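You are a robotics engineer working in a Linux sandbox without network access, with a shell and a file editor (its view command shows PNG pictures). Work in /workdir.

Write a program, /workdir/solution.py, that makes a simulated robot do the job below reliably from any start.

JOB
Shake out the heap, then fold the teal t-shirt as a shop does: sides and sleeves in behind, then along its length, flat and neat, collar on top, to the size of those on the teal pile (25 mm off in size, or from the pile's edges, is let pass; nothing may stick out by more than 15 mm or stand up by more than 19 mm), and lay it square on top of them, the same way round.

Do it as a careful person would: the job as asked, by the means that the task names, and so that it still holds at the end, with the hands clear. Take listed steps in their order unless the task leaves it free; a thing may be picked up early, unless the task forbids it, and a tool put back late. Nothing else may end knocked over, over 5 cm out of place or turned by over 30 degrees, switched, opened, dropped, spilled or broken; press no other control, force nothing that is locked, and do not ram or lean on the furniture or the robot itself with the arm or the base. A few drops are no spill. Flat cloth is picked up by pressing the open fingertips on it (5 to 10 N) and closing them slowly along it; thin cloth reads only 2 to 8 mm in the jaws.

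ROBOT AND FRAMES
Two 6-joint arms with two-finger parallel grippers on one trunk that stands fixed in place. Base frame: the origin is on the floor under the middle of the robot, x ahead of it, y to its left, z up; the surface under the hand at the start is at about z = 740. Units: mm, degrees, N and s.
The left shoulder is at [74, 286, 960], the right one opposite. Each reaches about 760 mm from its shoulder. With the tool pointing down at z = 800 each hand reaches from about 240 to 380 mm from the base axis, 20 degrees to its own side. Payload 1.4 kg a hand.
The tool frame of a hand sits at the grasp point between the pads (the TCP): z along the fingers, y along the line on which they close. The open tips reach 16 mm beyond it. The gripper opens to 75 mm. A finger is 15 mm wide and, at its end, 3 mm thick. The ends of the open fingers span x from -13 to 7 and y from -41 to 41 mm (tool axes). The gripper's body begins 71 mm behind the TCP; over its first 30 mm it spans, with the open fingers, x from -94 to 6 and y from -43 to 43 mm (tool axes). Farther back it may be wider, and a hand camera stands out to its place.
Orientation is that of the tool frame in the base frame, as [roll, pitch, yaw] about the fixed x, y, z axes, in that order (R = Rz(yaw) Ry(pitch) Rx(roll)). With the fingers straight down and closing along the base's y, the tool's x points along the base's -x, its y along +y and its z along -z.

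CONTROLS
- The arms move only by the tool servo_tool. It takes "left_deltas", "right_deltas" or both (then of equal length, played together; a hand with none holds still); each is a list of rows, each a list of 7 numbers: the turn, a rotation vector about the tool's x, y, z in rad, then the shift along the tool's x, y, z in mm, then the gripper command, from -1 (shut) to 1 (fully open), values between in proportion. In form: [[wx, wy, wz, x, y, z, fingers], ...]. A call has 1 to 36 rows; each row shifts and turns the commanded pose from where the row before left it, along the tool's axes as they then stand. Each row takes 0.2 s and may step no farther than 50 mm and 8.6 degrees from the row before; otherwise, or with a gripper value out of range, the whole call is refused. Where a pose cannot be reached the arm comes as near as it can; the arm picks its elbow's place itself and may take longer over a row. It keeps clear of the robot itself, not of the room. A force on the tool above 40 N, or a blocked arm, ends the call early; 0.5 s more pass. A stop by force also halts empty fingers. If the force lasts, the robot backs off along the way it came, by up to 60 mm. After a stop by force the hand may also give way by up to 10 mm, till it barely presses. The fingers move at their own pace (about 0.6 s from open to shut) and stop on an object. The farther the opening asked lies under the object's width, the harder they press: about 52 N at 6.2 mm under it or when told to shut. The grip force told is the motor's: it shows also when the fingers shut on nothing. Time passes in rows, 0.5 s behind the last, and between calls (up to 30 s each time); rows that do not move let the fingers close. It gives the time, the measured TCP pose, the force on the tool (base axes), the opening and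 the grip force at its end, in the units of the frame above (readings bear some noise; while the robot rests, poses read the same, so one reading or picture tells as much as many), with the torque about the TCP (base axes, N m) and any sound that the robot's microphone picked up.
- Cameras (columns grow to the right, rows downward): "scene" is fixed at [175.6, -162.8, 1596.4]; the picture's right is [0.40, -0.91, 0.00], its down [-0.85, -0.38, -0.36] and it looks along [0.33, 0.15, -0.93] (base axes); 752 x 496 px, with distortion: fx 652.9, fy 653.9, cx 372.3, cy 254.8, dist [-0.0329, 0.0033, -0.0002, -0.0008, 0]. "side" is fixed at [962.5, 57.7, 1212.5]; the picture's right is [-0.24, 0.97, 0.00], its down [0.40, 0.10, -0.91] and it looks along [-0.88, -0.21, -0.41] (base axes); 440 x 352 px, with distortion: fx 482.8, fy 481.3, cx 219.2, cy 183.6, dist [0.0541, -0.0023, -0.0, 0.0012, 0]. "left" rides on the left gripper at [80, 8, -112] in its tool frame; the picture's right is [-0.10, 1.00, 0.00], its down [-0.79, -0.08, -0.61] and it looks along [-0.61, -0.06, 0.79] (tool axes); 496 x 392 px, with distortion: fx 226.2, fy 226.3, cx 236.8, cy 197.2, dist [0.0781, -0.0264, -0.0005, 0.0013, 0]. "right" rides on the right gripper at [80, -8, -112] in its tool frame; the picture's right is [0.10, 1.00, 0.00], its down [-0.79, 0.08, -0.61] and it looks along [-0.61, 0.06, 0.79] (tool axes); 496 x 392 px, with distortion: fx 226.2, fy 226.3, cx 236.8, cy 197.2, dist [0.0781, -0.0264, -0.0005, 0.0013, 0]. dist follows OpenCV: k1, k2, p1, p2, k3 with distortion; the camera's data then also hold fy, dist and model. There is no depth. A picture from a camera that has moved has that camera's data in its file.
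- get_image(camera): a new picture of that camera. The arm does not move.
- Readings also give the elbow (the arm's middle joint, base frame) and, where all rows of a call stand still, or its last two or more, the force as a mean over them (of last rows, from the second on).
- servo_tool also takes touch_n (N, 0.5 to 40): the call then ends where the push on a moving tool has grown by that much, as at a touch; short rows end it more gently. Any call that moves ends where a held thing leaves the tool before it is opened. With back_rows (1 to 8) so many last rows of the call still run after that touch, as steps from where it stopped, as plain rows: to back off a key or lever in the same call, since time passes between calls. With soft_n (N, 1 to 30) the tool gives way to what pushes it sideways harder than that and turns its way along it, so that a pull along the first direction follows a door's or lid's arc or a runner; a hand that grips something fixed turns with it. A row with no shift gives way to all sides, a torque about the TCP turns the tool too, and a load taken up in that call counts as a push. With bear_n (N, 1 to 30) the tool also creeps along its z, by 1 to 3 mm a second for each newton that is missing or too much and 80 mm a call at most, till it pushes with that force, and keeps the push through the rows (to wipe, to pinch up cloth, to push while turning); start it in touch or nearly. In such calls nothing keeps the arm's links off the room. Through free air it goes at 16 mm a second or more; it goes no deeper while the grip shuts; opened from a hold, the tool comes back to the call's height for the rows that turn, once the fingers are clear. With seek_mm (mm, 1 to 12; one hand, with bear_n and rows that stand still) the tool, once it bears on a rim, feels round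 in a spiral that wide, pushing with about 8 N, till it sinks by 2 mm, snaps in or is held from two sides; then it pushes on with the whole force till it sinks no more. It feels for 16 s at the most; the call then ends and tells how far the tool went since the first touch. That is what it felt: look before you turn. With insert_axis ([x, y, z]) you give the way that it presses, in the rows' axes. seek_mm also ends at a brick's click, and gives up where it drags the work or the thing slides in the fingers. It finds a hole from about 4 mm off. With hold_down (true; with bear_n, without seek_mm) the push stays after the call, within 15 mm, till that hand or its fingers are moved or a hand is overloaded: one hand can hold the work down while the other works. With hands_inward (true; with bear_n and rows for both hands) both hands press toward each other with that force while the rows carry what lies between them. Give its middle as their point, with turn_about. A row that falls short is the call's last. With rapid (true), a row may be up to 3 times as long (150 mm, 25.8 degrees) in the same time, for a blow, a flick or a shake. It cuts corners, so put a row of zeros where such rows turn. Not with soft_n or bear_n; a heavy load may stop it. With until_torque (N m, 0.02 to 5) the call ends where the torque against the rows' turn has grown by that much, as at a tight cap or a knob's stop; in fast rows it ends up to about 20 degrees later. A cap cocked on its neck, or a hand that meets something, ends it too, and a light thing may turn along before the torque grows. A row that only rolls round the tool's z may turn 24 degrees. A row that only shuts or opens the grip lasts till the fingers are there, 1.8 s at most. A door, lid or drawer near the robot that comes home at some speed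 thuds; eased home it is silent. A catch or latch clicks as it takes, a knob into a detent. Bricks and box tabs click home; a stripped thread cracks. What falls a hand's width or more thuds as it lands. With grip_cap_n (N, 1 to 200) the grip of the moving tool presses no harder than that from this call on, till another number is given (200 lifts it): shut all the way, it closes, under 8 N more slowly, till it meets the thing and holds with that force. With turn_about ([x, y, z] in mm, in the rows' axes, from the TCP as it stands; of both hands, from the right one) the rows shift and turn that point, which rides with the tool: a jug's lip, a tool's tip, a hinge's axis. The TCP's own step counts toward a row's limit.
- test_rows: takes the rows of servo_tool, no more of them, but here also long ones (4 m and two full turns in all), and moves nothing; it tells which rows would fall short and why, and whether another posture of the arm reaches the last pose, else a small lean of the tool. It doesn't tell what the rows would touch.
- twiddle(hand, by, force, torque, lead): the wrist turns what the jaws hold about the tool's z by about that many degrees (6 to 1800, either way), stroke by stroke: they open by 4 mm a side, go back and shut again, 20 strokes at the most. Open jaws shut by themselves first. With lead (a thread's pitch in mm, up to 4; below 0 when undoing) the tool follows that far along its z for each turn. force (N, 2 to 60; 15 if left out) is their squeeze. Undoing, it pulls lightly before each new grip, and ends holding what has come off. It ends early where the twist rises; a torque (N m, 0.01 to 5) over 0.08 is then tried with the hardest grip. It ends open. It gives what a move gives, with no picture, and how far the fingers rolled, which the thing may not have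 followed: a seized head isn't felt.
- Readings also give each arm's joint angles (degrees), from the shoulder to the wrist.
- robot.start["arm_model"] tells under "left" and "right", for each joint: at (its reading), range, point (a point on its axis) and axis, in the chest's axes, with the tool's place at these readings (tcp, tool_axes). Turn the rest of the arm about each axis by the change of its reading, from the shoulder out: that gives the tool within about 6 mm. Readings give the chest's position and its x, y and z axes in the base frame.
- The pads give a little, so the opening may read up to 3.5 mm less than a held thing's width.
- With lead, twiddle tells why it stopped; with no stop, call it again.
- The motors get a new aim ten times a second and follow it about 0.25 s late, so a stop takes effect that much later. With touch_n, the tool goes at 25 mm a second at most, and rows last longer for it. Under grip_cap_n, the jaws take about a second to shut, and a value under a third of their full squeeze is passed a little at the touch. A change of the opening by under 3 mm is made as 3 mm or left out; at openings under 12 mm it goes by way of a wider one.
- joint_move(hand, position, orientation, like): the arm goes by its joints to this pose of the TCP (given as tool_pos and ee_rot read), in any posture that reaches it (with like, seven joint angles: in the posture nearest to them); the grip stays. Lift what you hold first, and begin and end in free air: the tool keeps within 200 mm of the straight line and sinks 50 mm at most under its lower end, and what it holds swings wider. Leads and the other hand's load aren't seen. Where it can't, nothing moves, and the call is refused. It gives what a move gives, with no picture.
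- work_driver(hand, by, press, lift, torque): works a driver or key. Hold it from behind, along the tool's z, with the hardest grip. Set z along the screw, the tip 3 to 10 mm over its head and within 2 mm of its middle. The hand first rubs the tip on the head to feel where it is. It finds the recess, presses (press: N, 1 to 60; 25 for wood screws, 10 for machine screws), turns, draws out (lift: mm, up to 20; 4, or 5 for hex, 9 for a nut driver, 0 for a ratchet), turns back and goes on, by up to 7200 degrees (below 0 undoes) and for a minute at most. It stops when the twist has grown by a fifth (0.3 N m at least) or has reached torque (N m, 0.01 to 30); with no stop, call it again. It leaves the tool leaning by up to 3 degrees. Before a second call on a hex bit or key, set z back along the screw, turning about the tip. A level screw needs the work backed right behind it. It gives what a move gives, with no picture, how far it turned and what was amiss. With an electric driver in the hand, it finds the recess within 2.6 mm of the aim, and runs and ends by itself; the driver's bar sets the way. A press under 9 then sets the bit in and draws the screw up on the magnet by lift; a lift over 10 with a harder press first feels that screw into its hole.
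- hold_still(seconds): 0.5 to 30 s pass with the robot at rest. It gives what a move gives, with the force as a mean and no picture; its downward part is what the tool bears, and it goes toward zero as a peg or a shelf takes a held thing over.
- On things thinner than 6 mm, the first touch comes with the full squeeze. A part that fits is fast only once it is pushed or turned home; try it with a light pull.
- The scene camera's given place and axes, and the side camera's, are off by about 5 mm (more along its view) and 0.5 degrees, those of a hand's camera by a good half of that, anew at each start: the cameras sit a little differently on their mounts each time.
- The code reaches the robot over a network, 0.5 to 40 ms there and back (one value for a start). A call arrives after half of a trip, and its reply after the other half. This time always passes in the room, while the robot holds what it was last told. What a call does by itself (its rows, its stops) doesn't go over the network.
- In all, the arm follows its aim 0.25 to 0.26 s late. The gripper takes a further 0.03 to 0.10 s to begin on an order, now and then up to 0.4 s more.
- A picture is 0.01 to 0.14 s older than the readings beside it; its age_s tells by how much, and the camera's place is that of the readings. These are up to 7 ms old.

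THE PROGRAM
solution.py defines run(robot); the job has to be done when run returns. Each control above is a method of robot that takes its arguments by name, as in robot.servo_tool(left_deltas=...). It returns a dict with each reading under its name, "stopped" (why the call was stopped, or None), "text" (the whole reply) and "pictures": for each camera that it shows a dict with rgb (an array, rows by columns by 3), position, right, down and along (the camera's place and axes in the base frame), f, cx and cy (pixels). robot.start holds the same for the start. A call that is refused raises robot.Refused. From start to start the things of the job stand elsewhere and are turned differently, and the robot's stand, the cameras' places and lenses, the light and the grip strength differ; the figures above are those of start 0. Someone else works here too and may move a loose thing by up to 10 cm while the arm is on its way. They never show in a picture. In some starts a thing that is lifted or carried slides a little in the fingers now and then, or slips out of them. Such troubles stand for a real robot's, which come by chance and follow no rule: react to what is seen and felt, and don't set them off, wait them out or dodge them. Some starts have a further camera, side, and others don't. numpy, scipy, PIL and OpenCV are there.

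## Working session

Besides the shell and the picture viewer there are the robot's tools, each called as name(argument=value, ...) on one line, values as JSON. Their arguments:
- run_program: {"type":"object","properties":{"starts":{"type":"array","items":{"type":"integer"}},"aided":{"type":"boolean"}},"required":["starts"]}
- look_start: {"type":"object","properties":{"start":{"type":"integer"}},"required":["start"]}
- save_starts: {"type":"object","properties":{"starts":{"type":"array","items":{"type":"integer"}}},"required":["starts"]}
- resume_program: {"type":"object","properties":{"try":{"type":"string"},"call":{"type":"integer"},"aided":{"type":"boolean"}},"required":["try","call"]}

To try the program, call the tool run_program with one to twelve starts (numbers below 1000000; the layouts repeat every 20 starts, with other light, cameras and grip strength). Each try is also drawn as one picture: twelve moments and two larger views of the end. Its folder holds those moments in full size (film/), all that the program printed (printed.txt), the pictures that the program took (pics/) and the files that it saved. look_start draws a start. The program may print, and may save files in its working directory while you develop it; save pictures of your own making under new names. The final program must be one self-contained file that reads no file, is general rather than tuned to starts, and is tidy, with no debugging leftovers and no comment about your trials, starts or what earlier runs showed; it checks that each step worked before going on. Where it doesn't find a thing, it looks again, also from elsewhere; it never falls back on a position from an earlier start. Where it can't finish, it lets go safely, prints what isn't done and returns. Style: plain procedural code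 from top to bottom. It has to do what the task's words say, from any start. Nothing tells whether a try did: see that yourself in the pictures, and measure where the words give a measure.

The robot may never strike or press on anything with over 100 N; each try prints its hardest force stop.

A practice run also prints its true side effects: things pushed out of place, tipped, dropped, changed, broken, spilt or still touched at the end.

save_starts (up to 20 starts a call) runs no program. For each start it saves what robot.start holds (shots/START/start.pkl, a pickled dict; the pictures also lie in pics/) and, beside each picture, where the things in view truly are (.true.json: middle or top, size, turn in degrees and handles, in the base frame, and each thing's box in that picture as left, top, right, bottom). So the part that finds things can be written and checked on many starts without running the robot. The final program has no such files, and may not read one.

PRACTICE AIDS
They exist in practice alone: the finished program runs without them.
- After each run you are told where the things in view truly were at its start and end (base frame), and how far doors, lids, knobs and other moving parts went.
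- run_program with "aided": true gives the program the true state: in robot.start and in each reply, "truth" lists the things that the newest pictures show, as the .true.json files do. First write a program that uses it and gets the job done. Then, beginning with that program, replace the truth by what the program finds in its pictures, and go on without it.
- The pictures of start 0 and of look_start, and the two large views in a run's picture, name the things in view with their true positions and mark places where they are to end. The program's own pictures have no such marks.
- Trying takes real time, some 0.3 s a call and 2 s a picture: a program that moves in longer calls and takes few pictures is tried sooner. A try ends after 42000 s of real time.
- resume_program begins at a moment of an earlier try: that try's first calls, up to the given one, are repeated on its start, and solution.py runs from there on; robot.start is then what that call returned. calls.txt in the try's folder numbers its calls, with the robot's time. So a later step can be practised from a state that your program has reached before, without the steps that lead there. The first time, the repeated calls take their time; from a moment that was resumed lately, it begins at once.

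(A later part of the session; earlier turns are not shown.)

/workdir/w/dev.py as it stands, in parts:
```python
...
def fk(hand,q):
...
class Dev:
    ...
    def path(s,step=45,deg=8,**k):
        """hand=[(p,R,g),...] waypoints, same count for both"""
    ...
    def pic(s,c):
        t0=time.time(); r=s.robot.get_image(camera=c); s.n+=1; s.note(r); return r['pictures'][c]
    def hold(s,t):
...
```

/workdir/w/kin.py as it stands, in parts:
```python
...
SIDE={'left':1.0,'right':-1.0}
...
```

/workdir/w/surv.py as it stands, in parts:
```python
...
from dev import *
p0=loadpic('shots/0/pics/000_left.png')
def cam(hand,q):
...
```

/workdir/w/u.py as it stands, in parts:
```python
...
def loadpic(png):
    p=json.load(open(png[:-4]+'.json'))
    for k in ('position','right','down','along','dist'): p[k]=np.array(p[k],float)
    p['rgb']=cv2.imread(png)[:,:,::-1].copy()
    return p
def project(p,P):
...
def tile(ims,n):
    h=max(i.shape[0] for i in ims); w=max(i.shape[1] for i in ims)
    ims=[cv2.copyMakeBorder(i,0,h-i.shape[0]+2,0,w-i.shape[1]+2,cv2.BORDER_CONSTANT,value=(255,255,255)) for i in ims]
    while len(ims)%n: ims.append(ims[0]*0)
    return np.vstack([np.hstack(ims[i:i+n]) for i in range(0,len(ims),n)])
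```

View /workdir/w/v.png

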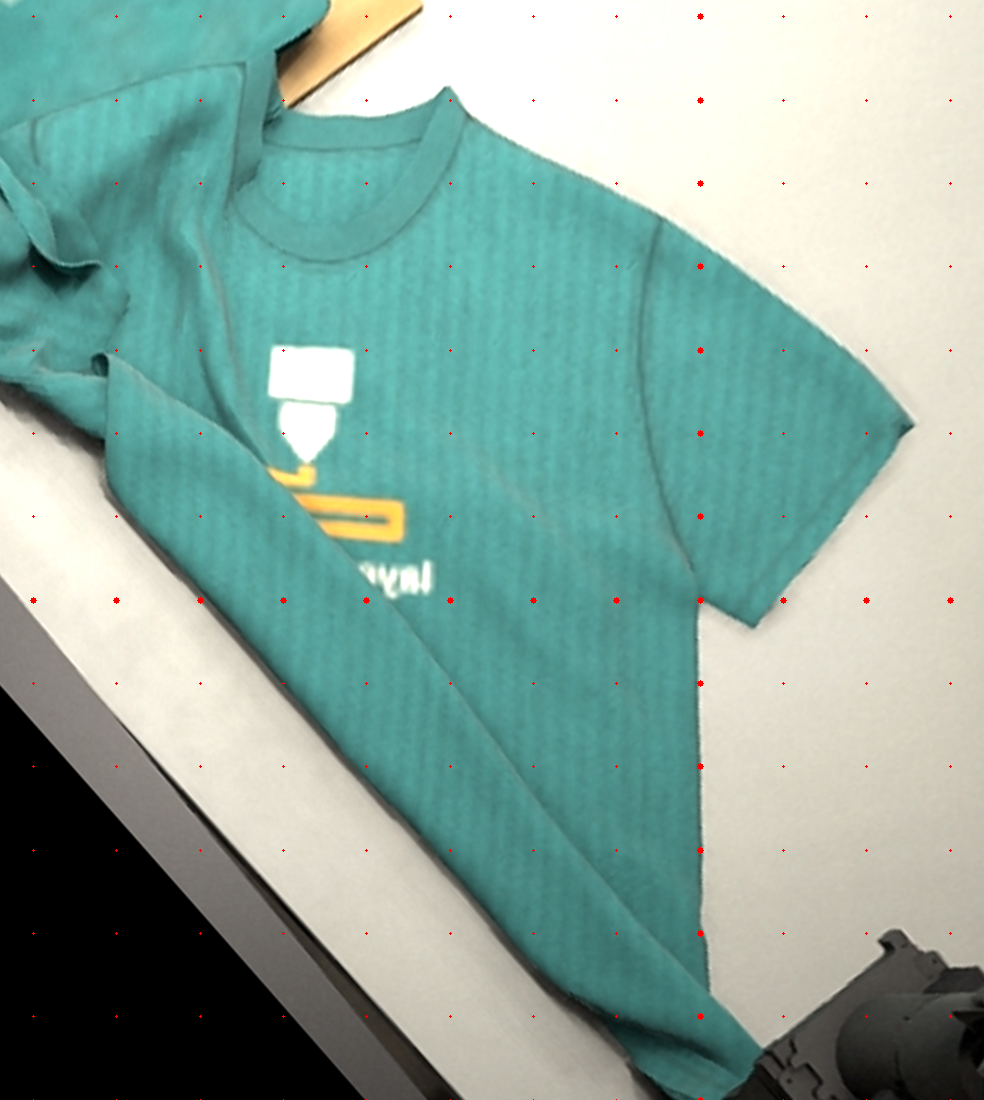

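```bash
cd /workdir; cat > w/surv2.py <<'E'
import sys,glob; sys.path.insert(0,'w')
from u import *
from dev import *
p0=loadpic('shots/0/pics/000_left.png')
def cam(hand,q):
    p,R=fk(hand,q); s=SIDE[hand]; c=dict(p0)
    c['position']=p+R@[80,8*s,-112]; c['right']=R@[-0.1*s,.995,0]; c['down']=R@[-.788,-.079*s,-.61]; c['along']=R@[-.607,-.061*s,.792]
    return c,p,R
M=np.ones((392,496),np.uint8)
cv2.fillPoly(M,[np.array([(178,150),(195,160),(198,255),(280,255),(280,150),(305,148),(425,262),(425,392),(25,392),(25,275)])],0)
M=cv2.erode(M,np.ones((25,25),np.uint8),borderValue=0)
X,Y=np.meshgrid(np.arange(150,900,30),np.arange(-800,451,30),indexing='ij'); P=np.stack([X,Y,X*0+740],-1).reshape(-1,3).astype(float)
wt=np.where((P[:,1]>-400)&(P[:,0]<800),1,0.5)*np.where((P[:,1]<-400)&(P[:,0]>780),0,1)
def qual(hand,q):
    c,p,R=cam(hand,q); w=p-166*R[:,2]-44*R[:,0]
    pts=np.array([p,c['position'],w,p-90*R[:,2]-94*R[:,0]])
    if pts[:,1].max()>340 or pts[:,0].min()<200 or p[2]<1000 or pts[:,1].min()<-650: return None
    uv=project(c,P); u=np.round(uv[:,0]).astype(int); v=np.round(uv[:,1]).astype(int)
    vis=(u>8)&(u<487)&(v>8)&(v<383); u2=np.clip(u if hand=='left' else 474-u,0,495)
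    vis&=M[np.clip(v,0,391),u2]>0
    d=P-c['position']; r=np.linalg.norm(d,axis=1); cs=np.maximum((d@c['along'])/r,0.01)
    res=r/226*cs**1.5/np.sqrt(-d[:,2]/r)*(1+0.5*np.hypot(d[:,0],d[:,1])/-d[:,2])
    return np.where(vis,np.clip(1.3-res/8,0.1,1),0),pts
rng=np.random.default_rng(int(sys.argv[1])); C={}
for h in SIDE:
    L=[]
    while len(L)<15000:
        q=np.array([rng.uniform(-75,45)*SIDE[h],rng.uniform(-30,50),rng.uniform(15,100),rng.uniform(70,84),rng.uniform(-55,55),rng.uniform(-112,112)]).round()
        a=qual(h,q)
        if a is not None and a[0]@wt>100: L.append((q,a[0].astype(np.float32),a[1]))
    C[h]=[np.array([l[i] for l in L]) for i in range(3)]
hs=['left','right','left','right']; best=(0,)
for rep in range(6):
    sel=list(rng.integers(0,15000,4))
    for it in range(5):
        for i,h in enumerate(hs):
            o=np.sort([C[g][1][sel[j]] for j,g in enumerate(hs) if j!=i],0); a=C[h][1]
            sc=(np.maximum(a,o[-1])+0.3*np.maximum(np.minimum(a,o[-1]),o[-2]))@wt
            oth=C[hs[i^1]][2][sel[i^1]]
            sep=(C[h][2][:,:,1].min(1)-oth[:,1].max()) if h=='left' else (oth[:,1].min()-C[h][2][:,:,1].max(1))
            sc[sep<230]=0; sel[i]=sc.argmax()
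    if sc.max()>best[0]: best=(sc.max(),list(sel))
sel=best[1]; a=np.max([C[g][1][sel[j]] for j,g in enumerate(hs)],0)
print(best[0]/wt.sum(),'cover',((a>0)@wt)/wt.sum())
for j,g in enumerate(hs): c,p,R=cam(g,C[g][0][sel[j]]); print('   ',g,C[g][0][sel[j]],c['position'].round(),p.round(),c['along'].round(2),round((C[g][1][sel[j]]>0)@wt/wt.sum(),2))
cv2.imwrite(f'w/v{sys.argv[1]}.png',tile([cv2.resize((np.repeat(k.reshape(X.shape)[::-1,::-1,None],3,2)*255).astype(np.uint8),None,fx=7,fy=7,interpolation=0) for k in [C[g][1][sel[j]] for j,g in enumerate(hs)]+[a]],5))
E
python3 w/surv2.py 1 & python3 w/surv2.py 2; wait; python3 -c "
import cv2,numpy as np
cv2.imwrite('w/v.png',np.vstack([cv2.imread('w/v1.png'),cv2.imread('w/v2.png')]))"
```

```text
0.9975589387339031 cover 0.9649014778325123
    left [-55.   3.  69.  79.  37. 110.] [ 342.  112. 1338.] [ 370.   90. 1205.] [ 0.17 -0.17 -0.97] 0.51
    right [-30.  13.  79.  81.  -1. -71.] [ 267. -559. 1139.] [ 333. -509. 1029.] [ 0.49  0.38 -0.78] 0.21
    left [-61.   8.  73.  78.  21. 111.] [ 348.   39. 1259.] [ 331.   14. 1125.] [-0.16 -0.18 -0.97] 0.46
    right [-22.  -2.  93.  83.  44. 106.] [ 372. -291. 1254.] [ 380. -272. 1118.] [ 0.04  0.11 -0.99] 0.45
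0.9974185149804712 cover 0.9741379310344828
    left [-54.  -3.  86.  79.  17. 110.] [ 348.  116. 1241.] [ 322.   89. 1108.] [-0.22 -0.2  -0.95] 0.44
    right [-15.  20.  76.  84.  25.  65.] [ 382. -260. 1165.] [ 417. -285. 1035.] [ 0.26 -0.22 -0.94] 0.28
    left [-55.  10.  67.  73.  36. 112.] [ 369.   72. 1316.] [ 395.   49. 1182.] [ 0.16 -0.17 -0.97] 0.51
    right [-17.  12.  79.  75.  53.  94.] [ 404. -281. 1267.] [ 448. -252. 1140.] [ 0.32  0.18 -0.93] 0.46
```

View /workdir/w/v.png

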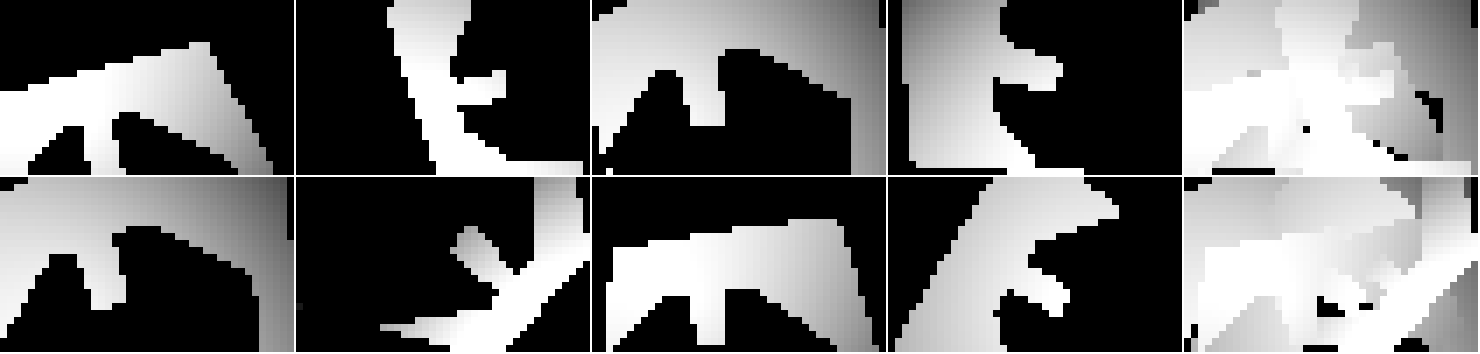

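```bash
cd /workdir; python3 - <<'E'
import sys,glob; sys.path.insert(0,'w')
from u import *
fs=[f for f in sorted(glob.glob('runs/00[2346]*/pics/*.png')) if ('left' in f or 'right' in f) and '000_' not in f]
print(len(fs))
fs=fs[:24]
ims=[cv2.putText(cv2.resize(cv2.imread(f),(248,196)),f[5:].replace('/pics','').replace('start',''),(2,12),0,0.4,(0,0,255),1) for f in fs]
cv2.imwrite('w/v.png',tile(ims,6))
E
```

```text
30
```

View /workdir/w/v.png

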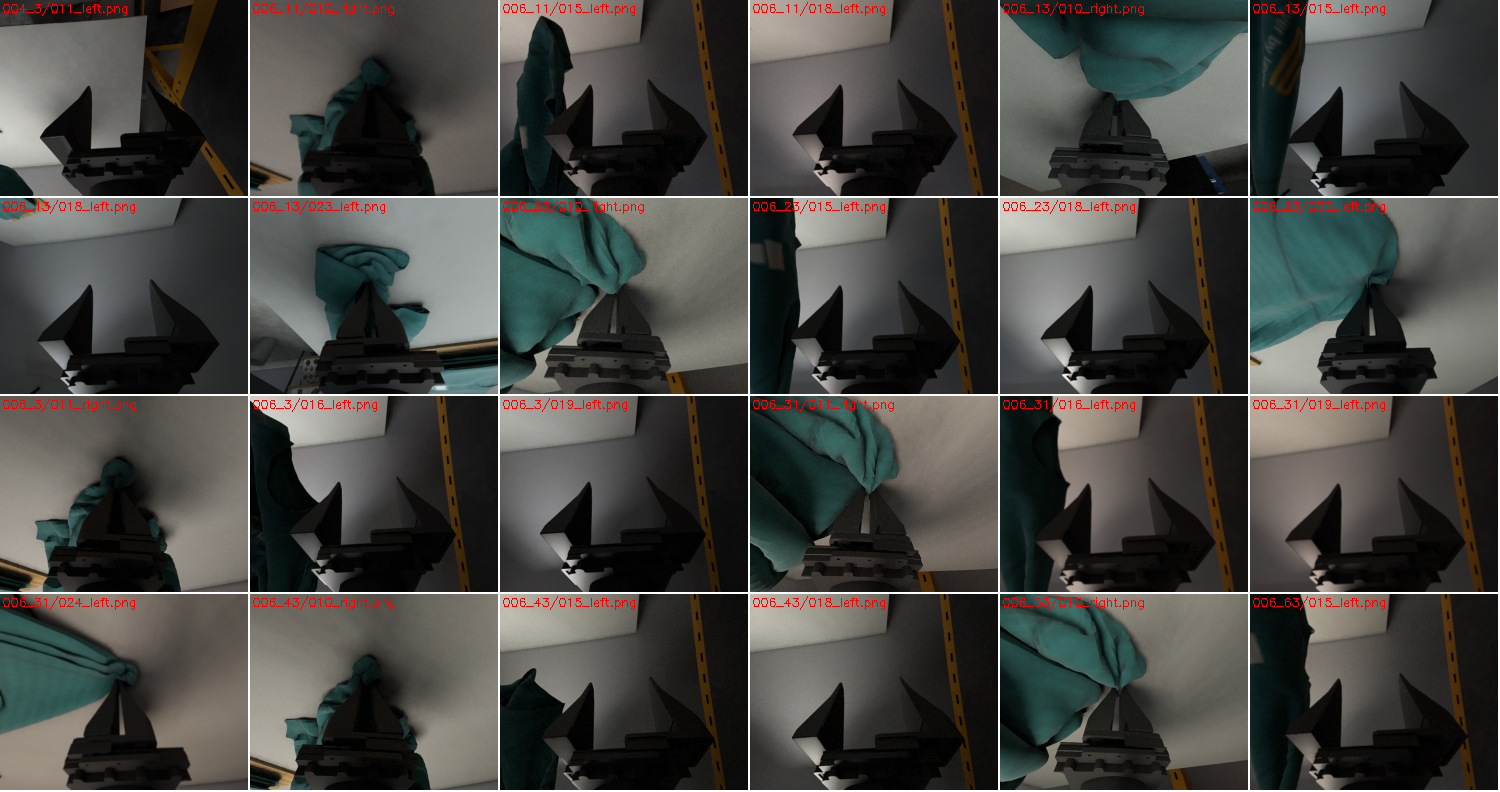

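```bash
cd /workdir; sed -i 's/\[(178,150),(195,160),(198,255),(280,255),(280,150),(305,148),(425,262),(425,392),(25,392),(25,275)\]/[(220,170),(255,170),(315,255),(325,285),(395,295),(395,392),(80,392),(80,298),(150,283),(157,255)]/; s/np.ones((25,25)/np.ones((13,13)/' w/surv2.py
python3 w/surv2.py 1 > w/o1 & python3 w/surv2.py 2 > w/o2; wait; cat w/o1 w/o2; python3 -c "
import cv2,numpy as np
cv2.imwrite('w/v.png',np.vstack([cv2.imread('w/v1.png'),cv2.imread('w/v2.png')]))"
```

```text
1.1467082380991558 cover 0.9975369458128078
    left [  -1.   47.   47.   78.  -44. -110.] [ 558.  168. 1158.] [ 557.  146. 1022.] [-0.01 -0.12 -0.99] 0.48
    right [  39.  -10.   94.   77.  -20. -112.] [ 364. -213. 1241.] [ 351. -187. 1106.] [-0.12  0.21 -0.97] 0.55
    left [-48.   3.  72.  77.  32. 110.] [ 372.  141. 1316.] [ 392.  116. 1182.] [ 0.11 -0.19 -0.97] 0.72
    right [ 18.  25.  88.  83. -49. -53.] [ 385. -309. 1148.] [ 403. -345. 1016.] [ 0.13 -0.23 -0.97] 0.29
1.1523531093973245 cover 0.9987684729064039
    left [   2.   25.   79.   71.  -43. -100.] [ 464.  186. 1170.] [ 471.  169. 1034.] [ 0.04 -0.09 -0.99] 0.46
    right [  52.   -2.   91.   74.  -28. -106.] [ 355. -132. 1237.] [ 351. -115. 1100.] [-0.06  0.13 -0.99] 0.57
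    left [-55.   3.  69.  79.  37. 110.] [ 342.  112. 1338.] [ 370.   90. 1205.] [ 0.17 -0.17 -0.97] 0.74
    right [ -16.   24.   60.   82.  -24. -110.] [ 440. -541. 1224.] [ 444. -520. 1087.] [ 0.02  0.18 -0.98] 0.25
```

View /workdir/w/v.png

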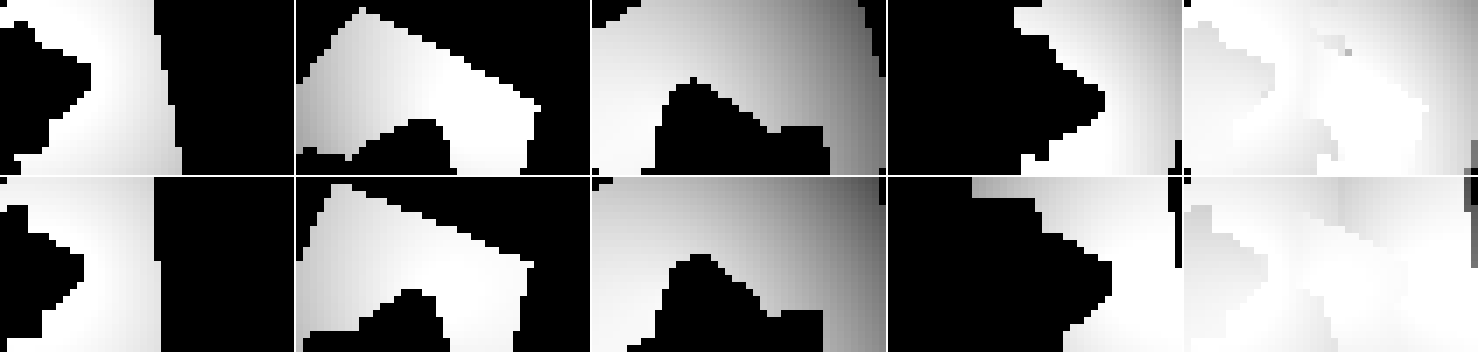

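```bash
mkdir -p /workdir/w/parts; cd /workdir; cat > w/parts/a_motion.py <<'E'
import cv2
import numpy as np
from scipy import ndimage
from scipy.optimize import least_squares
from scipy.spatial.transform import Rotation

TABLE_Z = 740.0
HANDS = ("left", "right")
SIDE = {"left": 1.0, "right": -1.0}
UP = np.array([0.0, 0.0, 1.0])

# Joint ranges that are used (turntable, shoulder, elbow, wrist pitch, wrist yaw, roll).
JOINT_LOW = np.array([-100, -80, 27, -84, -80, -115.0])
JOINT_HIGH = np.array([100, 112, 170, 85, 80, 115.0])
REST = {"left": (-8, -10, 85, 75, 0, 0), "right": (0, -10, 85, 75, 0, 0)}

robot = None
aim = {}        # hand -> [position, rotation, grip], as last commanded
readings = {}   # the newest readings
holding = {}    # hand -> heading of the tool, for each hand that holds cloth


class Trouble(Exception):
    """A step did not work; the hands let go and the job is looked at anew."""


# ---------------------------------------------------------------- arm geometry

def unit(degrees):
    return np.array([np.cos(np.radians(degrees)), np.sin(np.radians(degrees))])


def bearing(v):
    return np.degrees(np.arctan2(v[1], v[0]))


def wrap(degrees):
    return (degrees + 180) % 360 - 180


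def at_height(xy, z):
    return np.array([xy[0], xy[1], z], float)


def shoulder(hand):
    return np.array([60.0, 300.0 * SIDE[hand], 960.0])


def tool_axes(heading, tilt):
    """Fingers down, swung up by tilt towards heading; the jaws close level and across it."""
    h, t = np.broadcast_arrays(np.radians(heading), np.radians(tilt))
    z = np.stack([np.sin(t) * np.cos(h), np.sin(t) * np.sin(h), -np.cos(t)], -1)
    y = np.stack([-np.sin(h), np.cos(h), np.zeros(h.shape)], -1)
    return np.stack([np.cross(y, z), y, z], -1)


def joints_for(hand, position, axes):
    """Joint angles for one pose, or for a stack of poses."""
    x, z = axes[..., 0], axes[..., 2]
    wrist = position - 166.2 * z - 44.4 * x - shoulder(hand)
    turn = np.arctan2(wrist[..., 1], wrist[..., 0])
    out = np.stack([np.cos(turn), np.sin(turn), np.zeros(turn.shape)], -1)
    yaw = np.arcsin(np.clip((z * np.cross(UP, out)).sum(-1), -1, 1))
    pitch = (np.arctan2((z * out).sum(-1), z[..., 2]) + np.pi / 2) % (2 * np.pi) - np.pi / 2
    r = np.hypot(wrist[..., 0], wrist[..., 1]) - 20 - 74 * np.sin(pitch)
    h = wrist[..., 2] - 74 * np.cos(pitch)
    bend = np.arccos(np.clip((r * r + h * h - 264 ** 2 - 252.3 ** 2) / (2 * 264 * 252.3), -1, 1))
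    lift = np.arctan2(r, h) - np.arctan2(252.3 * np.sin(bend), 264 + 252.3 * np.cos(bend))
    elbow = bend + np.radians(13.76)
    x0 = np.cos(pitch)[..., None] * out - np.sin(pitch)[..., None] * UP
    roll = np.arctan2((x * np.cross(z, x0)).sum(-1), (x * x0).sum(-1))
    return np.degrees(np.stack([turn, lift, elbow, pitch - lift - elbow, yaw, roll], -1))


def pose_for(hand, joints):
    turn, lift, elbow, wrist_pitch, yaw, roll = np.radians(joints)
    out = np.array([np.cos(turn), np.sin(turn), 0.0])
    pitch = lift + elbow + wrist_pitch
    upper, fore, last, x0 = (np.sin(a) * out + np.cos(a) * UP
                             for a in (lift, lift + elbow - np.radians(13.76), pitch, pitch + np.pi / 2))
    wrist = shoulder(hand) + 20 * out + 264 * upper + 252.3 * fore + 74 * last
    z = np.cos(yaw) * last + np.sin(yaw) * np.cross(UP, out)
    x = np.cos(roll) * x0 + np.sin(roll) * np.cross(z, x0)
    return wrist + 166.2 * z + 44.4 * x, np.stack([x, np.cross(z, x), z], 1)


def in_range(joints):
    return ((joints >= JOINT_LOW) & (joints <= JOINT_HIGH)).all(-1)


# ---------------------------------------------------------------- moving

def measured(hand):
    return np.array(readings[hand + "_tool_pos"], float)


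def adopt_measured(hand):
    aim[hand][0] = measured(hand)
    aim[hand][1] = Rotation.from_euler("xyz", readings[hand + "_ee_rot"], degrees=True).as_matrix()


def play(poses, grip=None):
    """Runs the hands through their poses, one a row, and checks that they got there."""
    count = len(next(iter(poses.values())))
    for first in range(0, count, 36):
        deltas = {}
        for hand, path in poses.items():
            rows = []
            for position, axes in path[first:first + 36]:
                last_position, last_axes, last_grip = aim[hand]
                aim[hand] = [position, axes, last_grip if grip is None or hand in holding else grip]
                rows.append([*Rotation.from_matrix(last_axes.T @ axes).as_rotvec(),
                             *(last_axes.T @ (position - last_position)), aim[hand][2]])
            deltas[hand + "_deltas"] = np.array(rows, float).tolist()
        steps = np.vstack(list(deltas.values()))
        rapid = bool(np.linalg.norm(steps[:, 3:6], axis=1).max() > 49
                     or np.linalg.norm(steps[:, :3], axis=1).max() > np.radians(8.4))
        reply = robot.servo_tool(rapid=rapid, **deltas)
        readings.update(reply)
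        astray = any(np.linalg.norm(measured(hand) - aim[hand][0]) > 70 for hand in poses)
        if reply["stopped"] or astray or "out of reach" in reply["text"]:
            for hand in poses:
                adopt_measured(hand)
            raise Trouble(reply["stopped"] or "an arm fell short of its aim")
        for hand in holding:
            if readings[hand + "_grip_width"] < 0.5:
                raise Trouble(f"the {hand} hand has lost the cloth")


def sweep(routes, pace=100, grip=None, rest=0):
    """Moves the hands together through lists of joint angles, at most pace mm a row."""
    current = {hand: joints_for(hand, *aim[hand][:2]) for hand in routes}
    poses = {hand: [] for hand in routes}
    for leg in zip(*routes.values()):
        goal = dict(zip(routes, np.array(leg, float)))
        count = 1
        for hand in routes:
            samples = [pose_for(hand, q) for q in np.linspace(current[hand], goal[hand], 7)]
            for (p0, r0), (p1, r1) in zip(samples, samples[1:]):
                turn = np.degrees(Rotation.from_matrix(r0.T @ r1).magnitude())
                count = max(count, int(np.ceil(6 * max(np.linalg.norm(p1 - p0) / pace, turn / 20))))
        for hand in routes:
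            poses[hand] += [pose_for(hand, q) for q in np.linspace(current[hand], goal[hand], count + 1)[1:]]
        current = goal
    play({hand: path + path[-1:] * rest for hand, path in poses.items()}, grip)
E
cat > w/devlog.py <<'E'
import time,sys,os,numpy as np,json
class Tap:
    """logs every call of the robot"""
    def __init__(s,robot,core):
        s.r=robot; s.core=core; s.start=robot.start; s.Refused=robot.Refused; s.n=0; s.truth={}; s.note(robot.start); s.picn=0
    def note(s,r):
        for t in r.get('truth',[]) or []:
            k=t['name']
            if k.startswith('folded'): k='pile' if t['centre'][2]>768 else 'pile2'
            s.truth[k]=t
    def T(s):
        t=s.truth.get('teal t-shirt')
        if t: print('    T',[[int(v) for v in c] for c in t['own_corners']],'neck',[int(v) for v in t['neck']],'open',t['lies_open'],'top',t['top_z'])
    def __getattr__(s,name):
        f=getattr(s.r,name)
        def call(**k):
            t0=time.time(); r=f(**k); s.note(r)
            if name!='test_rows': s.n+=1
            if 'time_s' in r and name not in('get_image','test_rows'):
                n=len(k.get('left_deltas') or k.get('right_deltas') or [])
                o=f"#{s.n} {time.time()-t0:.0f}r {r['time_s']}s {n}{'R' if k.get('rapid') else ''} {r['stopped'] or ''}"
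                for h in ('left','right'):
                    if h+'_deltas' in k or name!='servo_tool':
                        p=np.array(r[h+'_tool_pos']); g=lambda v:','.join('%.0f'%x for x in v)
                        o+=f" |{h[0]} {g(p)} e{g(p-s.core.aim[h][0])} F{g(r[h+'_contact_force'])} w{r[h+'_grip_width']}"
                for l in r['text'].split('\n'):
                    if 'out of reach' in l or 'sound' in l or 'heard' in l: o+='\n   !! '+l[:250]
                print(o); sys.stdout.flush()
            return r
        return call
def startno(): return int(os.getcwd().split('start')[-1].split('_')[0])
def quiet(): sys.stdout=open('log.txt','w')
E
cat > solution.py <<'E'
import sys; sys.path.insert(0,'/workdir/w'); sys.path.insert(0,'/workdir/w/parts')
import a_motion as c, devlog, pickle
from a_motion import *
VIEWS=[{'left':(2,25,79,71,-43,-100),'right':(52,-2,91,74,-28,-106)},{'left':(-55,3,69,79,37,110),'right':(-16,24,60,82,-24,-110)}]
def run(r):
    devlog.quiet(); R=c.robot=devlog.Tap(r,c); readings.update(r.start); pics=[]
    def pic(cam,tag):
        p=dict(R.get_image(camera=cam)['pictures'][cam]); p['tag']=tag; p['cam']=cam
        if cam!='scene': p['tcp']=measured(cam); p['q']=joints_for(cam,*aim[cam][:2])
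        pics.append(p)
    def look(tag):
        for i,v in enumerate(VIEWS):
            sweep({h:[v[h]] for h in HANDS},grip=-1,rest=1)
            for h in HANDS: pic(h,f'{tag}{i}')
        sweep({h:[REST[h]] for h in HANDS})
    for h in HANDS: aim[h]=[None,None,1.0]; adopt_measured(h)
    sweep({h:[joints_for(h,at_height(aim[h][0],max(aim[h][0][2],1000)),aim[h][1]),REST[h]] for h in HANDS},grip=-1)
    pic('scene','a'); look('a')
    for pl,pr in (((300,300,0,0),(300,-300,0,0)),((450,250,-20,10),(450,-250,20,10)),((600,300,0,30),(600,-300,0,30)),((700,250,0,48),(700,-250,0,48)),((300,200,60,0),(300,-200,-60,0)),((350,330,-70,0),(350,-330,70,0))):
        sweep({h:[joints_for(h,np.array([p[0],p[1],920.]),tool_axes(p[2],p[3]))] for h,p in zip(HANDS,(pl,pr))},rest=1)
        for h in HANDS: pic(h,'low')
    sweep({h:[REST[h]] for h in HANDS})
    def push(sign,dist):
        b=R.truth['shirt board']; ctr=np.array(b['centre'][:2]); u=unit(b['yaw']+180)*sign
        P=np.array([ctr-u*(160+30)+u*s for s in np.linspace(0,dist+30-7+8,12)]); best=None
        for hd in (bearing(u)+180,bearing(u)):
            for t in range(-30,50,3):
                A=tool_axes(hd,t); off=A@[7 if t>0 else -3,0,16]
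                q=joints_for('right',np.c_[P,np.full(12,734.)]-off,np.broadcast_to(A,(12,3,3)))
                q0=joints_for('right',at_height(P[0],830)-off,A); q1=joints_for('right',at_height(P[-1]-u*20,830)-off,A)
                if in_range(q).all() and in_range(q0) and in_range(q1) and (best is None or abs(t)<best[0]): best=(abs(t),t,hd,q,q0,q1,joints_for('right',at_height(P[-1]-u*20,745)-off,A))
        print('push',ctr,b['yaw'],best[1:3])
        _,t,hd,q,q0,q1,qb=best
        sweep({'right':[q0]},grip=1); sweep({'right':[q[0]]},pace=30,rest=1); sweep({'right':list(q[1:])},pace=25,rest=1); sweep({'right':[qb,q1]},pace=40)
        sweep({'right':[REST['right']]}); look('b%d'%sign)
        print({k:(R.truth[k]['centre'],R.truth[k]['yaw']) for k in ('pile','pile2','shirt board')})
    print({k:(R.truth[k]['centre'],R.truth[k]['yaw']) for k in ('pile','pile2','shirt board')})
    truth0=dict(R.truth)
    try:
        push(1,90); push(-1,90)
    except Exception as e: print('EXC',repr(e))
    pickle.dump((pics,truth0),open('pics.pkl','wb'))
E
python3 - <<'E'
import sys; sys.path.insert(0,'/workdir/w/parts')
from a_motion import *
for h in HANDS:
    p,R=pose_for(h,REST[h]); print(p.round(),joints_for(h,p,R).round(1))
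for p in ((300,300,0,0),(450,250,-20,10),(600,300,0,30),(700,250,0,48),(300,200,60,0),(350,330,-70,0)):
    q=joints_for('left',np.array([p[0],p[1],920.]),tool_axes(p[2],p[3])); print(q.round(),in_range(q))
E
```

```text
[ 334.  261. 1111.] [ -8. -10.  85.  75.  -0.   0.]
[ 337. -300. 1111.] [  0. -10.  85.  75.   0.   0.]
[  0.   4. 114.  62.   0.   0.] True
[-8. 28. 82. 60. -2. 12.] True
[ 0. 45. 58. 47.  0.  0.] True
[-5. 57. 44. 31.  4. -4.] True
[-13.   1. 117.  62.   0. -73.] True
[ -2.   9. 109.  62.   0.  68.] True
```

run_program(starts=[20,21,22,24,25,27,29,32,33,34,38,39], aided=true)

```text
start 20: the program ran to its end; ended at 56 s after 52 calls; force stops 0; side effects: none; picture: runs/009_start20/film.png
truly, at the start (base frame, mm): teal t-shirt middle [497.0, -159.0, 784.0], its own corners (two of the hem, then the upper outer ends) [[482.0, -252.0, 744.0], [482.0, -144.0, 742.0], [599.0, -268.0, 752.0], [422.0, -211.0, 741.0]], the middle of its top edge [556.0, -61.0, 745.0], 12% lying open; folded teal t-shirt middle [355.0, -511.0, 777.0], turned -103.0 degrees; folded teal t-shirt middle [360.0, -518.0, 758.0], turned -105.0 degrees; shirt board middle [362.0, -517.0, 744.0], turned -104.0 degrees
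truly, at the end (base frame, mm): teal t-shirt middle [496.0, -160.0, 781.0], its own corners (two of the hem, then the upper outer ends) [[482.0, -254.0, 744.0], [482.0, -144.0, 742.0], [599.0, -268.0, 751.0], [423.0, -211.0, 741.0]], the middle of its top edge [556.0, -61.0, 745.0], 12% lying open; smoked cupboard door middle [98.0, 506.0, 1228.0], turned to 0.0 degrees (shut 0.0, open 110.0); folded teal t-shirt middle [360.0, -523.0, 777.0], turned -102.0 degrees; folded teal t-shirt middle [365.0, -530.0, 758.0], turned -105.0 degrees; shirt board middle [367.0, -530.0, 744.0], turned -104.0 degrees
truly, parts that move: smoked cupboard door turns from 0 (shut) to 110 (open) degrees: 0 at the start, 0 to 0 on the way, 0 at the end

start 21: the program ran to its end; ended at 55 s after 52 calls; force stops 0; side effects: none; picture: runs/009_start21/film.png
truly, at the start (base frame, mm): teal t-shirt middle [451.0, -127.0, 784.0], its own corners (two of the hem, then the upper outer ends) [[447.0, -221.0, 744.0], [434.0, -114.0, 742.0], [566.0, -222.0, 752.0], [383.0, -187.0, 741.0]], the middle of its top edge [497.0, -22.0, 745.0], 12% lying open; folded teal t-shirt middle [357.0, -501.0, 777.0], turned -97.0 degrees; folded teal t-shirt middle [362.0, -507.0, 758.0], turned -100.0 degrees; shirt board middle [364.0, -506.0, 744.0], turned -99.0 degrees
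truly, at the end (base frame, mm): teal t-shirt middle [450.0, -128.0, 780.0], its own corners (two of the hem, then the upper outer ends) [[449.0, -225.0, 745.0], [434.0, -113.0, 742.0], [566.0, -222.0, 751.0], [384.0, -188.0, 741.0]], the middle of its top edge [497.0, -22.0, 745.0], 12% lying open; folded teal t-shirt middle [361.0, -494.0, 777.0], turned -96.0 degrees; folded teal t-shirt middle [366.0, -500.0, 758.0], turned -99.0 degrees; shirt board middle [368.0, -499.0, 744.0], turned -97.0 degrees
truly, parts that move: smoked cupboard door turns from 0 (shut) to 110 (open) degrees: 0 at the start, 0 to 0 on the way, 0 at the end

start 22: the program ran to its end; ended at 55 s after 52 calls; force stops 0; side effects: none; picture: runs/009_start22/film.png
truly, at the start (base frame, mm): teal t-shirt middle [505.0, -103.0, 784.0], its own corners (two of the hem, then the upper outer ends) [[503.0, -9.0, 744.0], [523.0, -115.0, 742.0], [385.0, -15.0, 752.0], [569.0, -38.0, 741.0]], the middle of its top edge [466.0, -210.0, 745.0], 12% lying open; smoked cupboard door middle [-58.0, 462.0, 1228.0], turned to 0.0 degrees (shut 0.0, open 110.0)
truly, at the end (base frame, mm): teal t-shirt middle [505.0, -103.0, 784.0], its own corners (two of the hem, then the upper outer ends) [[503.0, -9.0, 744.0], [523.0, -115.0, 742.0], [385.0, -15.0, 752.0], [569.0, -38.0, 741.0]], the middle of its top edge [466.0, -210.0, 745.0], 12% lying open; folded teal t-shirt middle [382.0, -521.0, 777.0], turned -82.0 degrees; folded teal t-shirt middle [389.0, -526.0, 758.0], turned -85.0 degrees; shirt board middle [391.0, -526.0, 744.0], turned -83.0 degrees
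truly, parts that move: smoked cupboard door turns from 0 (shut) to 110 (open) degrees: 0 at the start, 0 to 0 on the way, 0 at the end

start 24: the program ran to its end; ended at 55 s after 52 calls; force stops 0; side effects: none; picture: runs/009_start24/film.png
truly, at the start (base frame, mm): teal t-shirt middle [514.0, -155.0, 784.0], its own corners (two of the hem, then the upper outer ends) [[525.0, -61.0, 744.0], [530.0, -169.0, 742.0], [407.0, -51.0, 752.0], [586.0, -99.0, 741.0]], the middle of its top edge [461.0, -256.0, 745.0], 12% lying open; smoked cupboard door middle [33.0, 481.0, 1228.0], turned to 0.0 degrees (shut 0.0, open 110.0)
truly, at the end (base frame, mm): teal t-shirt middle [514.0, -155.0, 784.0], its own corners (two of the hem, then the upper outer ends) [[525.0, -61.0, 744.0], [530.0, -169.0, 742.0], [407.0, -51.0, 752.0], [586.0, -99.0, 741.0]], the middle of its top edge [461.0, -256.0, 745.0], 12% lying open; smoked cupboard door middle [33.0, 481.0, 1228.0], turned to 0.0 degrees (shut 0.0, open 110.0); folded teal t-shirt middle [340.0, -591.0, 777.0], turned -95.0 degrees
truly, parts that move: smoked cupboard door turns from 0 (shut) to 110 (open) degrees: 0 at the start, 0 to 0 on the way, 0 at the end

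start 25: the program ran to its end; ended at 55 s after 52 calls; force stops 0; side effects: none; picture: runs/009_start25/film.png
truly, at the start (base frame, mm): teal t-shirt middle [487.0, -131.0, 784.0], its own corners (two of the hem, then the upper outer ends) [[493.0, -37.0, 744.0], [504.0, -144.0, 742.0], [375.0, -33.0, 752.0], [557.0, -72.0, 741.0]], the middle of its top edge [440.0, -235.0, 745.0], 12% lying open
truly, at the end (base frame, mm): teal t-shirt middle [487.0, -131.0, 784.0], its own corners (two of the hem, then the upper outer ends) [[493.0, -37.0, 744.0], [504.0, -144.0, 742.0], [375.0, -33.0, 752.0], [557.0, -72.0, 741.0]], the middle of its top edge [440.0, -235.0, 745.0], 12% lying open; folded teal t-shirt middle [334.0, -568.0, 777.0], turned -105.0 degrees; smoked cupboard door middle [-28.0, 478.0, 1228.0], turned to 0.0 degrees (shut 0.0, open 110.0); folded teal t-shirt middle [339.0, -575.0, 758.0], turned -108.0 degrees
truly, parts that move: smoked cupboard door turns from 0 (shut) to 110 (open) degrees: 0 at the start, 0 to 0 on the way, 0 at the end

start 27: the program ran to its end; ended at 55 s after 52 calls; force stops 0; side effects: none; picture: runs/009_start27/film.png
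truly, at the start (base frame, mm): teal t-shirt middle [453.0, -151.0, 784.0], its own corners (two of the hem, then the upper outer ends) [[442.0, -245.0, 744.0], [436.0, -137.0, 742.0], [560.0, -254.0, 752.0], [381.0, -207.0, 741.0]], the middle of its top edge [505.0, -50.0, 745.0], 12% lying open; folded teal t-shirt middle [326.0, -578.0, 777.0], turned -88.0 degrees; folded teal t-shirt middle [333.0, -583.0, 758.0], turned -90.0 degrees; shirt board middle [335.0, -582.0, 744.0], turned -89.0 degrees
truly, at the end (base frame, mm): teal t-shirt middle [452.0, -151.0, 783.0], its own corners (two of the hem, then the upper outer ends) [[442.0, -245.0, 744.0], [436.0, -137.0, 742.0], [560.0, -254.0, 752.0], [381.0, -207.0, 741.0]], the middle of its top edge [505.0, -50.0, 745.0], 12% lying open; folded teal t-shirt middle [323.0, -546.0, 777.0], turned -82.0 degrees; smoked cupboard door middle [16.0, 490.0, 1228.0], turned to 0.0 degrees (shut 0.0, open 110.0); folded teal t-shirt middle [329.0, -550.0, 758.0], turned -85.0 degrees; shirt board middle [331.0, -550.0, 744.0], turned -83.0 degrees
truly, parts that move: smoked cupboard door turns from 0 (shut) to 110 (open) degrees: 0 at the start, 0 to 0 on the way, 0 at the end

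start 29: the program ran to its end; ended at 55 s after 52 calls; force stops 0; side effects: none; picture: runs/009_start29/film.png
truly, at the start (base frame, mm): teal t-shirt middle [493.0, -118.0, 784.0], its own corners (two of the hem, then the upper outer ends) [[497.0, -24.0, 744.0], [510.0, -131.0, 742.0], [378.0, -23.0, 752.0], [561.0, -57.0, 741.0]], the middle of its top edge [448.0, -223.0, 745.0], 12% lying open
truly, at the end (base frame, mm): teal t-shirt middle [493.0, -118.0, 784.0], its own corners (two of the hem, then the upper outer ends) [[497.0, -24.0, 744.0], [510.0, -131.0, 742.0], [378.0, -23.0, 752.0], [561.0, -57.0, 741.0]], the middle of its top edge [448.0, -223.0, 745.0], 12% lying open; folded teal t-shirt middle [357.0, -567.0, 777.0], turned -102.0 degrees; smoked cupboard door middle [-36.0, 479.0, 1228.0], turned to 0.0 degrees (shut 0.0, open 110.0); folded teal t-shirt middle [362.0, -574.0, 758.0], turned -104.0 degrees
truly, parts that move: smoked cupboard door turns from 0 (shut) to 110 (open) degrees: 0 at the start, 0 to 0 on the way, 0 at the end

start 32: the program ran to its end; ended at 56 s after 52 calls; force stops 0; side effects: none; picture: runs/009_start32/film.png
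truly, at the start (base frame, mm): teal t-shirt middle [468.0, 49.0, 784.0], its own corners (two of the hem, then the upper outer ends) [[500.0, -40.0, 744.0], [448.0, 55.0, 742.0], [610.0, 3.0, 752.0], [428.0, -33.0, 741.0]], the middle of its top edge [472.0, 163.0, 745.0], 12% lying open
truly, at the end (base frame, mm): teal t-shirt middle [468.0, 49.0, 784.0], its own corners (two of the hem, then the upper outer ends) [[500.0, -40.0, 744.0], [448.0, 55.0, 742.0], [610.0, 3.0, 752.0], [428.0, -33.0, 741.0]], the middle of its top edge [472.0, 163.0, 745.0], 12% lying open; folded teal t-shirt middle [544.0, -374.0, 777.0], turned -77.0 degrees; folded teal t-shirt middle [551.0, -381.0, 758.0], turned -79.0 degrees; shirt board middle [553.0, -383.0, 744.0], turned -77.0 degrees

start 33: the program ran to its end; ended at 54 s after 52 calls; force stops 0; side effects: none; picture: runs/009_start33/film.png
truly, at the start (base frame, mm): teal t-shirt middle [526.0, 46.0, 784.0], its own corners (two of the hem, then the upper outer ends) [[502.0, 137.0, 744.0], [546.0, 39.0, 742.0], [388.0, 103.0, 752.0], [573.0, 125.0, 741.0]], the middle of its top edge [514.0, -67.0, 745.0], 12% lying open
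truly, at the end (base frame, mm): teal t-shirt middle [528.0, 43.0, 776.0], its own corners (two of the hem, then the upper outer ends) [[502.0, 137.0, 743.0], [547.0, 39.0, 742.0], [386.0, 101.0, 752.0], [573.0, 126.0, 741.0]], the middle of its top edge [512.0, -69.0, 744.0], 12% lying open; folded teal t-shirt middle [581.0, -331.0, 777.0], turned -69.0 degrees; folded teal t-shirt middle [589.0, -334.0, 758.0], turned -72.0 degrees; shirt board middle [591.0, -334.0, 744.0], turned -70.0 degrees

start 34: the program ran to its end; ended at 54 s after 52 calls; force stops 0; side effects: none; picture: runs/009_start34/film.png
truly, at the start (base frame, mm): teal t-shirt middle [478.0, 39.0, 784.0], its own corners (two of the hem, then the upper outer ends) [[506.0, -50.0, 744.0], [457.0, 46.0, 742.0], [618.0, -11.0, 752.0], [435.0, -41.0, 741.0]], the middle of its top edge [484.0, 153.0, 745.0], 12% lying open
truly, at the end (base frame, mm): teal t-shirt middle [477.0, 38.0, 782.0], its own corners (two of the hem, then the upper outer ends) [[506.0, -50.0, 744.0], [457.0, 46.0, 742.0], [618.0, -11.0, 752.0], [435.0, -41.0, 741.0]], the middle of its top edge [484.0, 153.0, 745.0], 12% lying open; folded teal t-shirt middle [511.0, -387.0, 777.0], turned -85.0 degrees; folded teal t-shirt middle [518.0, -392.0, 758.0], turned -88.0 degrees; shirt board middle [520.0, -391.0, 744.0], turned -86.0 degrees

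start 38: the program ran to its end; ended at 55 s after 52 calls; force stops 0; side effects: none; picture: runs/009_start38/film.png
truly, at the start (base frame, mm): teal t-shirt middle [512.0, 26.0, 784.0], its own corners (two of the hem, then the upper outer ends) [[488.0, 117.0, 744.0], [533.0, 19.0, 742.0], [375.0, 83.0, 752.0], [559.0, 105.0, 741.0]], the middle of its top edge [501.0, -87.0, 745.0], 12% lying open; folded teal t-shirt middle [504.0, -418.0, 777.0], turned -70.0 degrees; folded teal t-shirt middle [511.0, -421.0, 758.0], turned -72.0 degrees; shirt board middle [513.0, -420.0, 744.0], turned -71.0 degrees
truly, at the end (base frame, mm): teal t-shirt middle [512.0, 26.0, 784.0], its own corners (two of the hem, then the upper outer ends) [[488.0, 117.0, 744.0], [533.0, 19.0, 742.0], [375.0, 83.0, 752.0], [559.0, 105.0, 741.0]], the middle of its top edge [501.0, -87.0, 745.0], 12% lying open; folded teal t-shirt middle [502.0, -426.0, 777.0], turned -77.0 degrees; folded teal t-shirt middle [509.0, -433.0, 758.0], turned -79.0 degrees; shirt board middle [511.0, -432.0, 744.0], turned -78.0 degrees

start 39: the program ran to its end; ended at 54 s after 52 calls; force stops 0; side effects: none; picture: runs/009_start39/film.png
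truly, at the start (base frame, mm): teal t-shirt middle [534.0, 63.0, 784.0], its own corners (two of the hem, then the upper outer ends) [[506.0, 153.0, 744.0], [555.0, 57.0, 742.0], [394.0, 115.0, 752.0], [578.0, 143.0, 741.0]], the middle of its top edge [527.0, -51.0, 745.0], 12% lying open
truly, at the end (base frame, mm): teal t-shirt middle [534.0, 63.0, 784.0], its own corners (two of the hem, then the upper outer ends) [[506.0, 153.0, 744.0], [555.0, 57.0, 742.0], [394.0, 115.0, 752.0], [578.0, 143.0, 741.0]], the middle of its top edge [527.0, -51.0, 745.0], 12% lying open; folded teal t-shirt middle [532.0, -370.0, 777.0], turned -70.0 degrees; folded teal t-shirt middle [540.0, -374.0, 758.0], turned -73.0 degrees; shirt board middle [543.0, -378.0, 744.0], turned -72.0 degrees
```

```bash
cd /workdir; grep -v '^#' runs/009_start27/log.txt; grep '^#' runs/009_start27/log.txt | sed -n '1,4p;12,18p'; for s in 20 24 33 34 38; do grep -h "^{" runs/009_start$s/log.txt | python3 -c "
import sys
print([ (d['shirt board'][0][:2],d['shirt board'][1]) for d in map(eval,sys.stdin)])"; done; grep -h '!!\|EXC' runs/009*/log.txt | sort | uniq -c; python3 - <<'E'
import sys,pickle; sys.path.insert(0,'w')
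from u import *
ims=[]
for s in (24,33):
    pics,t=pickle.load(open(f'runs/009_start{s}/pics.pkl','rb'))
    ims+=[cv2.resize(p['rgb'][:,:,::-1],(372,294)) for p in pics[1:5]]
ims+=[cv2.resize(p['rgb'][:,:,::-1],(372,294)) for p in pics[5:13:2]]
cv2.imwrite('w/v.png',tile(ims,4))
E
```

```text
{'pile': ([326.0, -578.0, 777.0], -88.0), 'pile2': ([333.0, -583.0, 758.0], -90.0), 'shirt board': ([335.0, -582.0, 744.0], -89.0)}
push [ 335. -582.] -89.0 (21, np.float64(271.0))
{'pile': ([321.0, -495.0, 777.0], -85.0), 'pile2': ([327.0, -500.0, 758.0], -88.0), 'shirt board': ([329.0, -499.0, 744.0], -87.0)}
push [ 329. -499.] -87.0 (0, np.float64(92.99999999999999))
{'pile': ([323.0, -546.0, 777.0], -82.0), 'pile2': ([329.0, -550.0, 758.0], -85.0), 'shirt board': ([331.0, -550.0, 744.0], -83.0)}
#1 1r 1.4s 4R  |l 334,263,1113 e-0,2,1 F0,-1,1 w0.0 |r 336,-298,1108 e-1,2,-4 F-0,-0,-1 w0.0
#3 2r 3.7s 9R  |l 468,168,1035 e-3,-1,1 F-3,0,-1 w0.0 |r 349,-116,1104 e-2,-0,5 F-0,-0,0 w0.0
#6 3r 7.3s 15R  |l 371,86,1200 e1,-4,-5 F0,0,-1 w0.0 |r 444,-521,1089 e-1,-1,2 F-2,0,-1 w0.0
#9 2r 9.5s 8R  |l 336,261,1111 e1,-0,-0 F-0,-0,-1 w0.0 |r 337,-303,1112 e-0,-3,1 F2,-1,2 w0.0
#29 2r 21.8s 8R  |r 335,-778,853 e-3,-5,6 F-1,2,-0 w74.6
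#30 1r 23.4s 5  |r 340,-778,769 e1,-5,17 F-0,-1,6 w74.4
#31 4r 26.3s 12  |r 346,-687,767 e10,-35,16 F-0,-5,4 w74.4
#32 2r 27.6s 4  |r 336,-670,841 e-1,2,-6 F-0,1,-1 w74.6
#33 1r 29.4s 6R  |r 337,-302,1118 e0,-2,7 F2,-0,2 w74.6
#34 2r 31.7s 9R  |l 470,168,1036 e-1,-1,2 F-3,0,-1 w0.0 |r 352,-115,1102 e0,0,2 F-0,-1,0 w0.0
#37 3r 35.3s 15R  |l 371,89,1199 e1,-1,-6 F1,1,-1 w0.0 |r 442,-520,1089 e-2,-0,1 F-3,2,-3 w0.0
[([362.0, -517.0], -104.0), ([382.0, -454.0], -105.0), ([367.0, -530.0], -104.0)]
[([345.0, -598.0], -95.0), ([355.0, -532.0], -97.0), ([348.0, -600.0], -96.0)]
[([578.0, -345.0], -73.0), ([561.0, -253.0], -71.0), ([591.0, -334.0], -70.0)]
[([519.0, -381.0], -80.0), ([512.0, -306.0], -84.0), ([520.0, -391.0], -86.0)]
[([513.0, -420.0], -71.0), ([493.0, -345.0], -74.0), ([511.0, -432.0], -78.0)]
```

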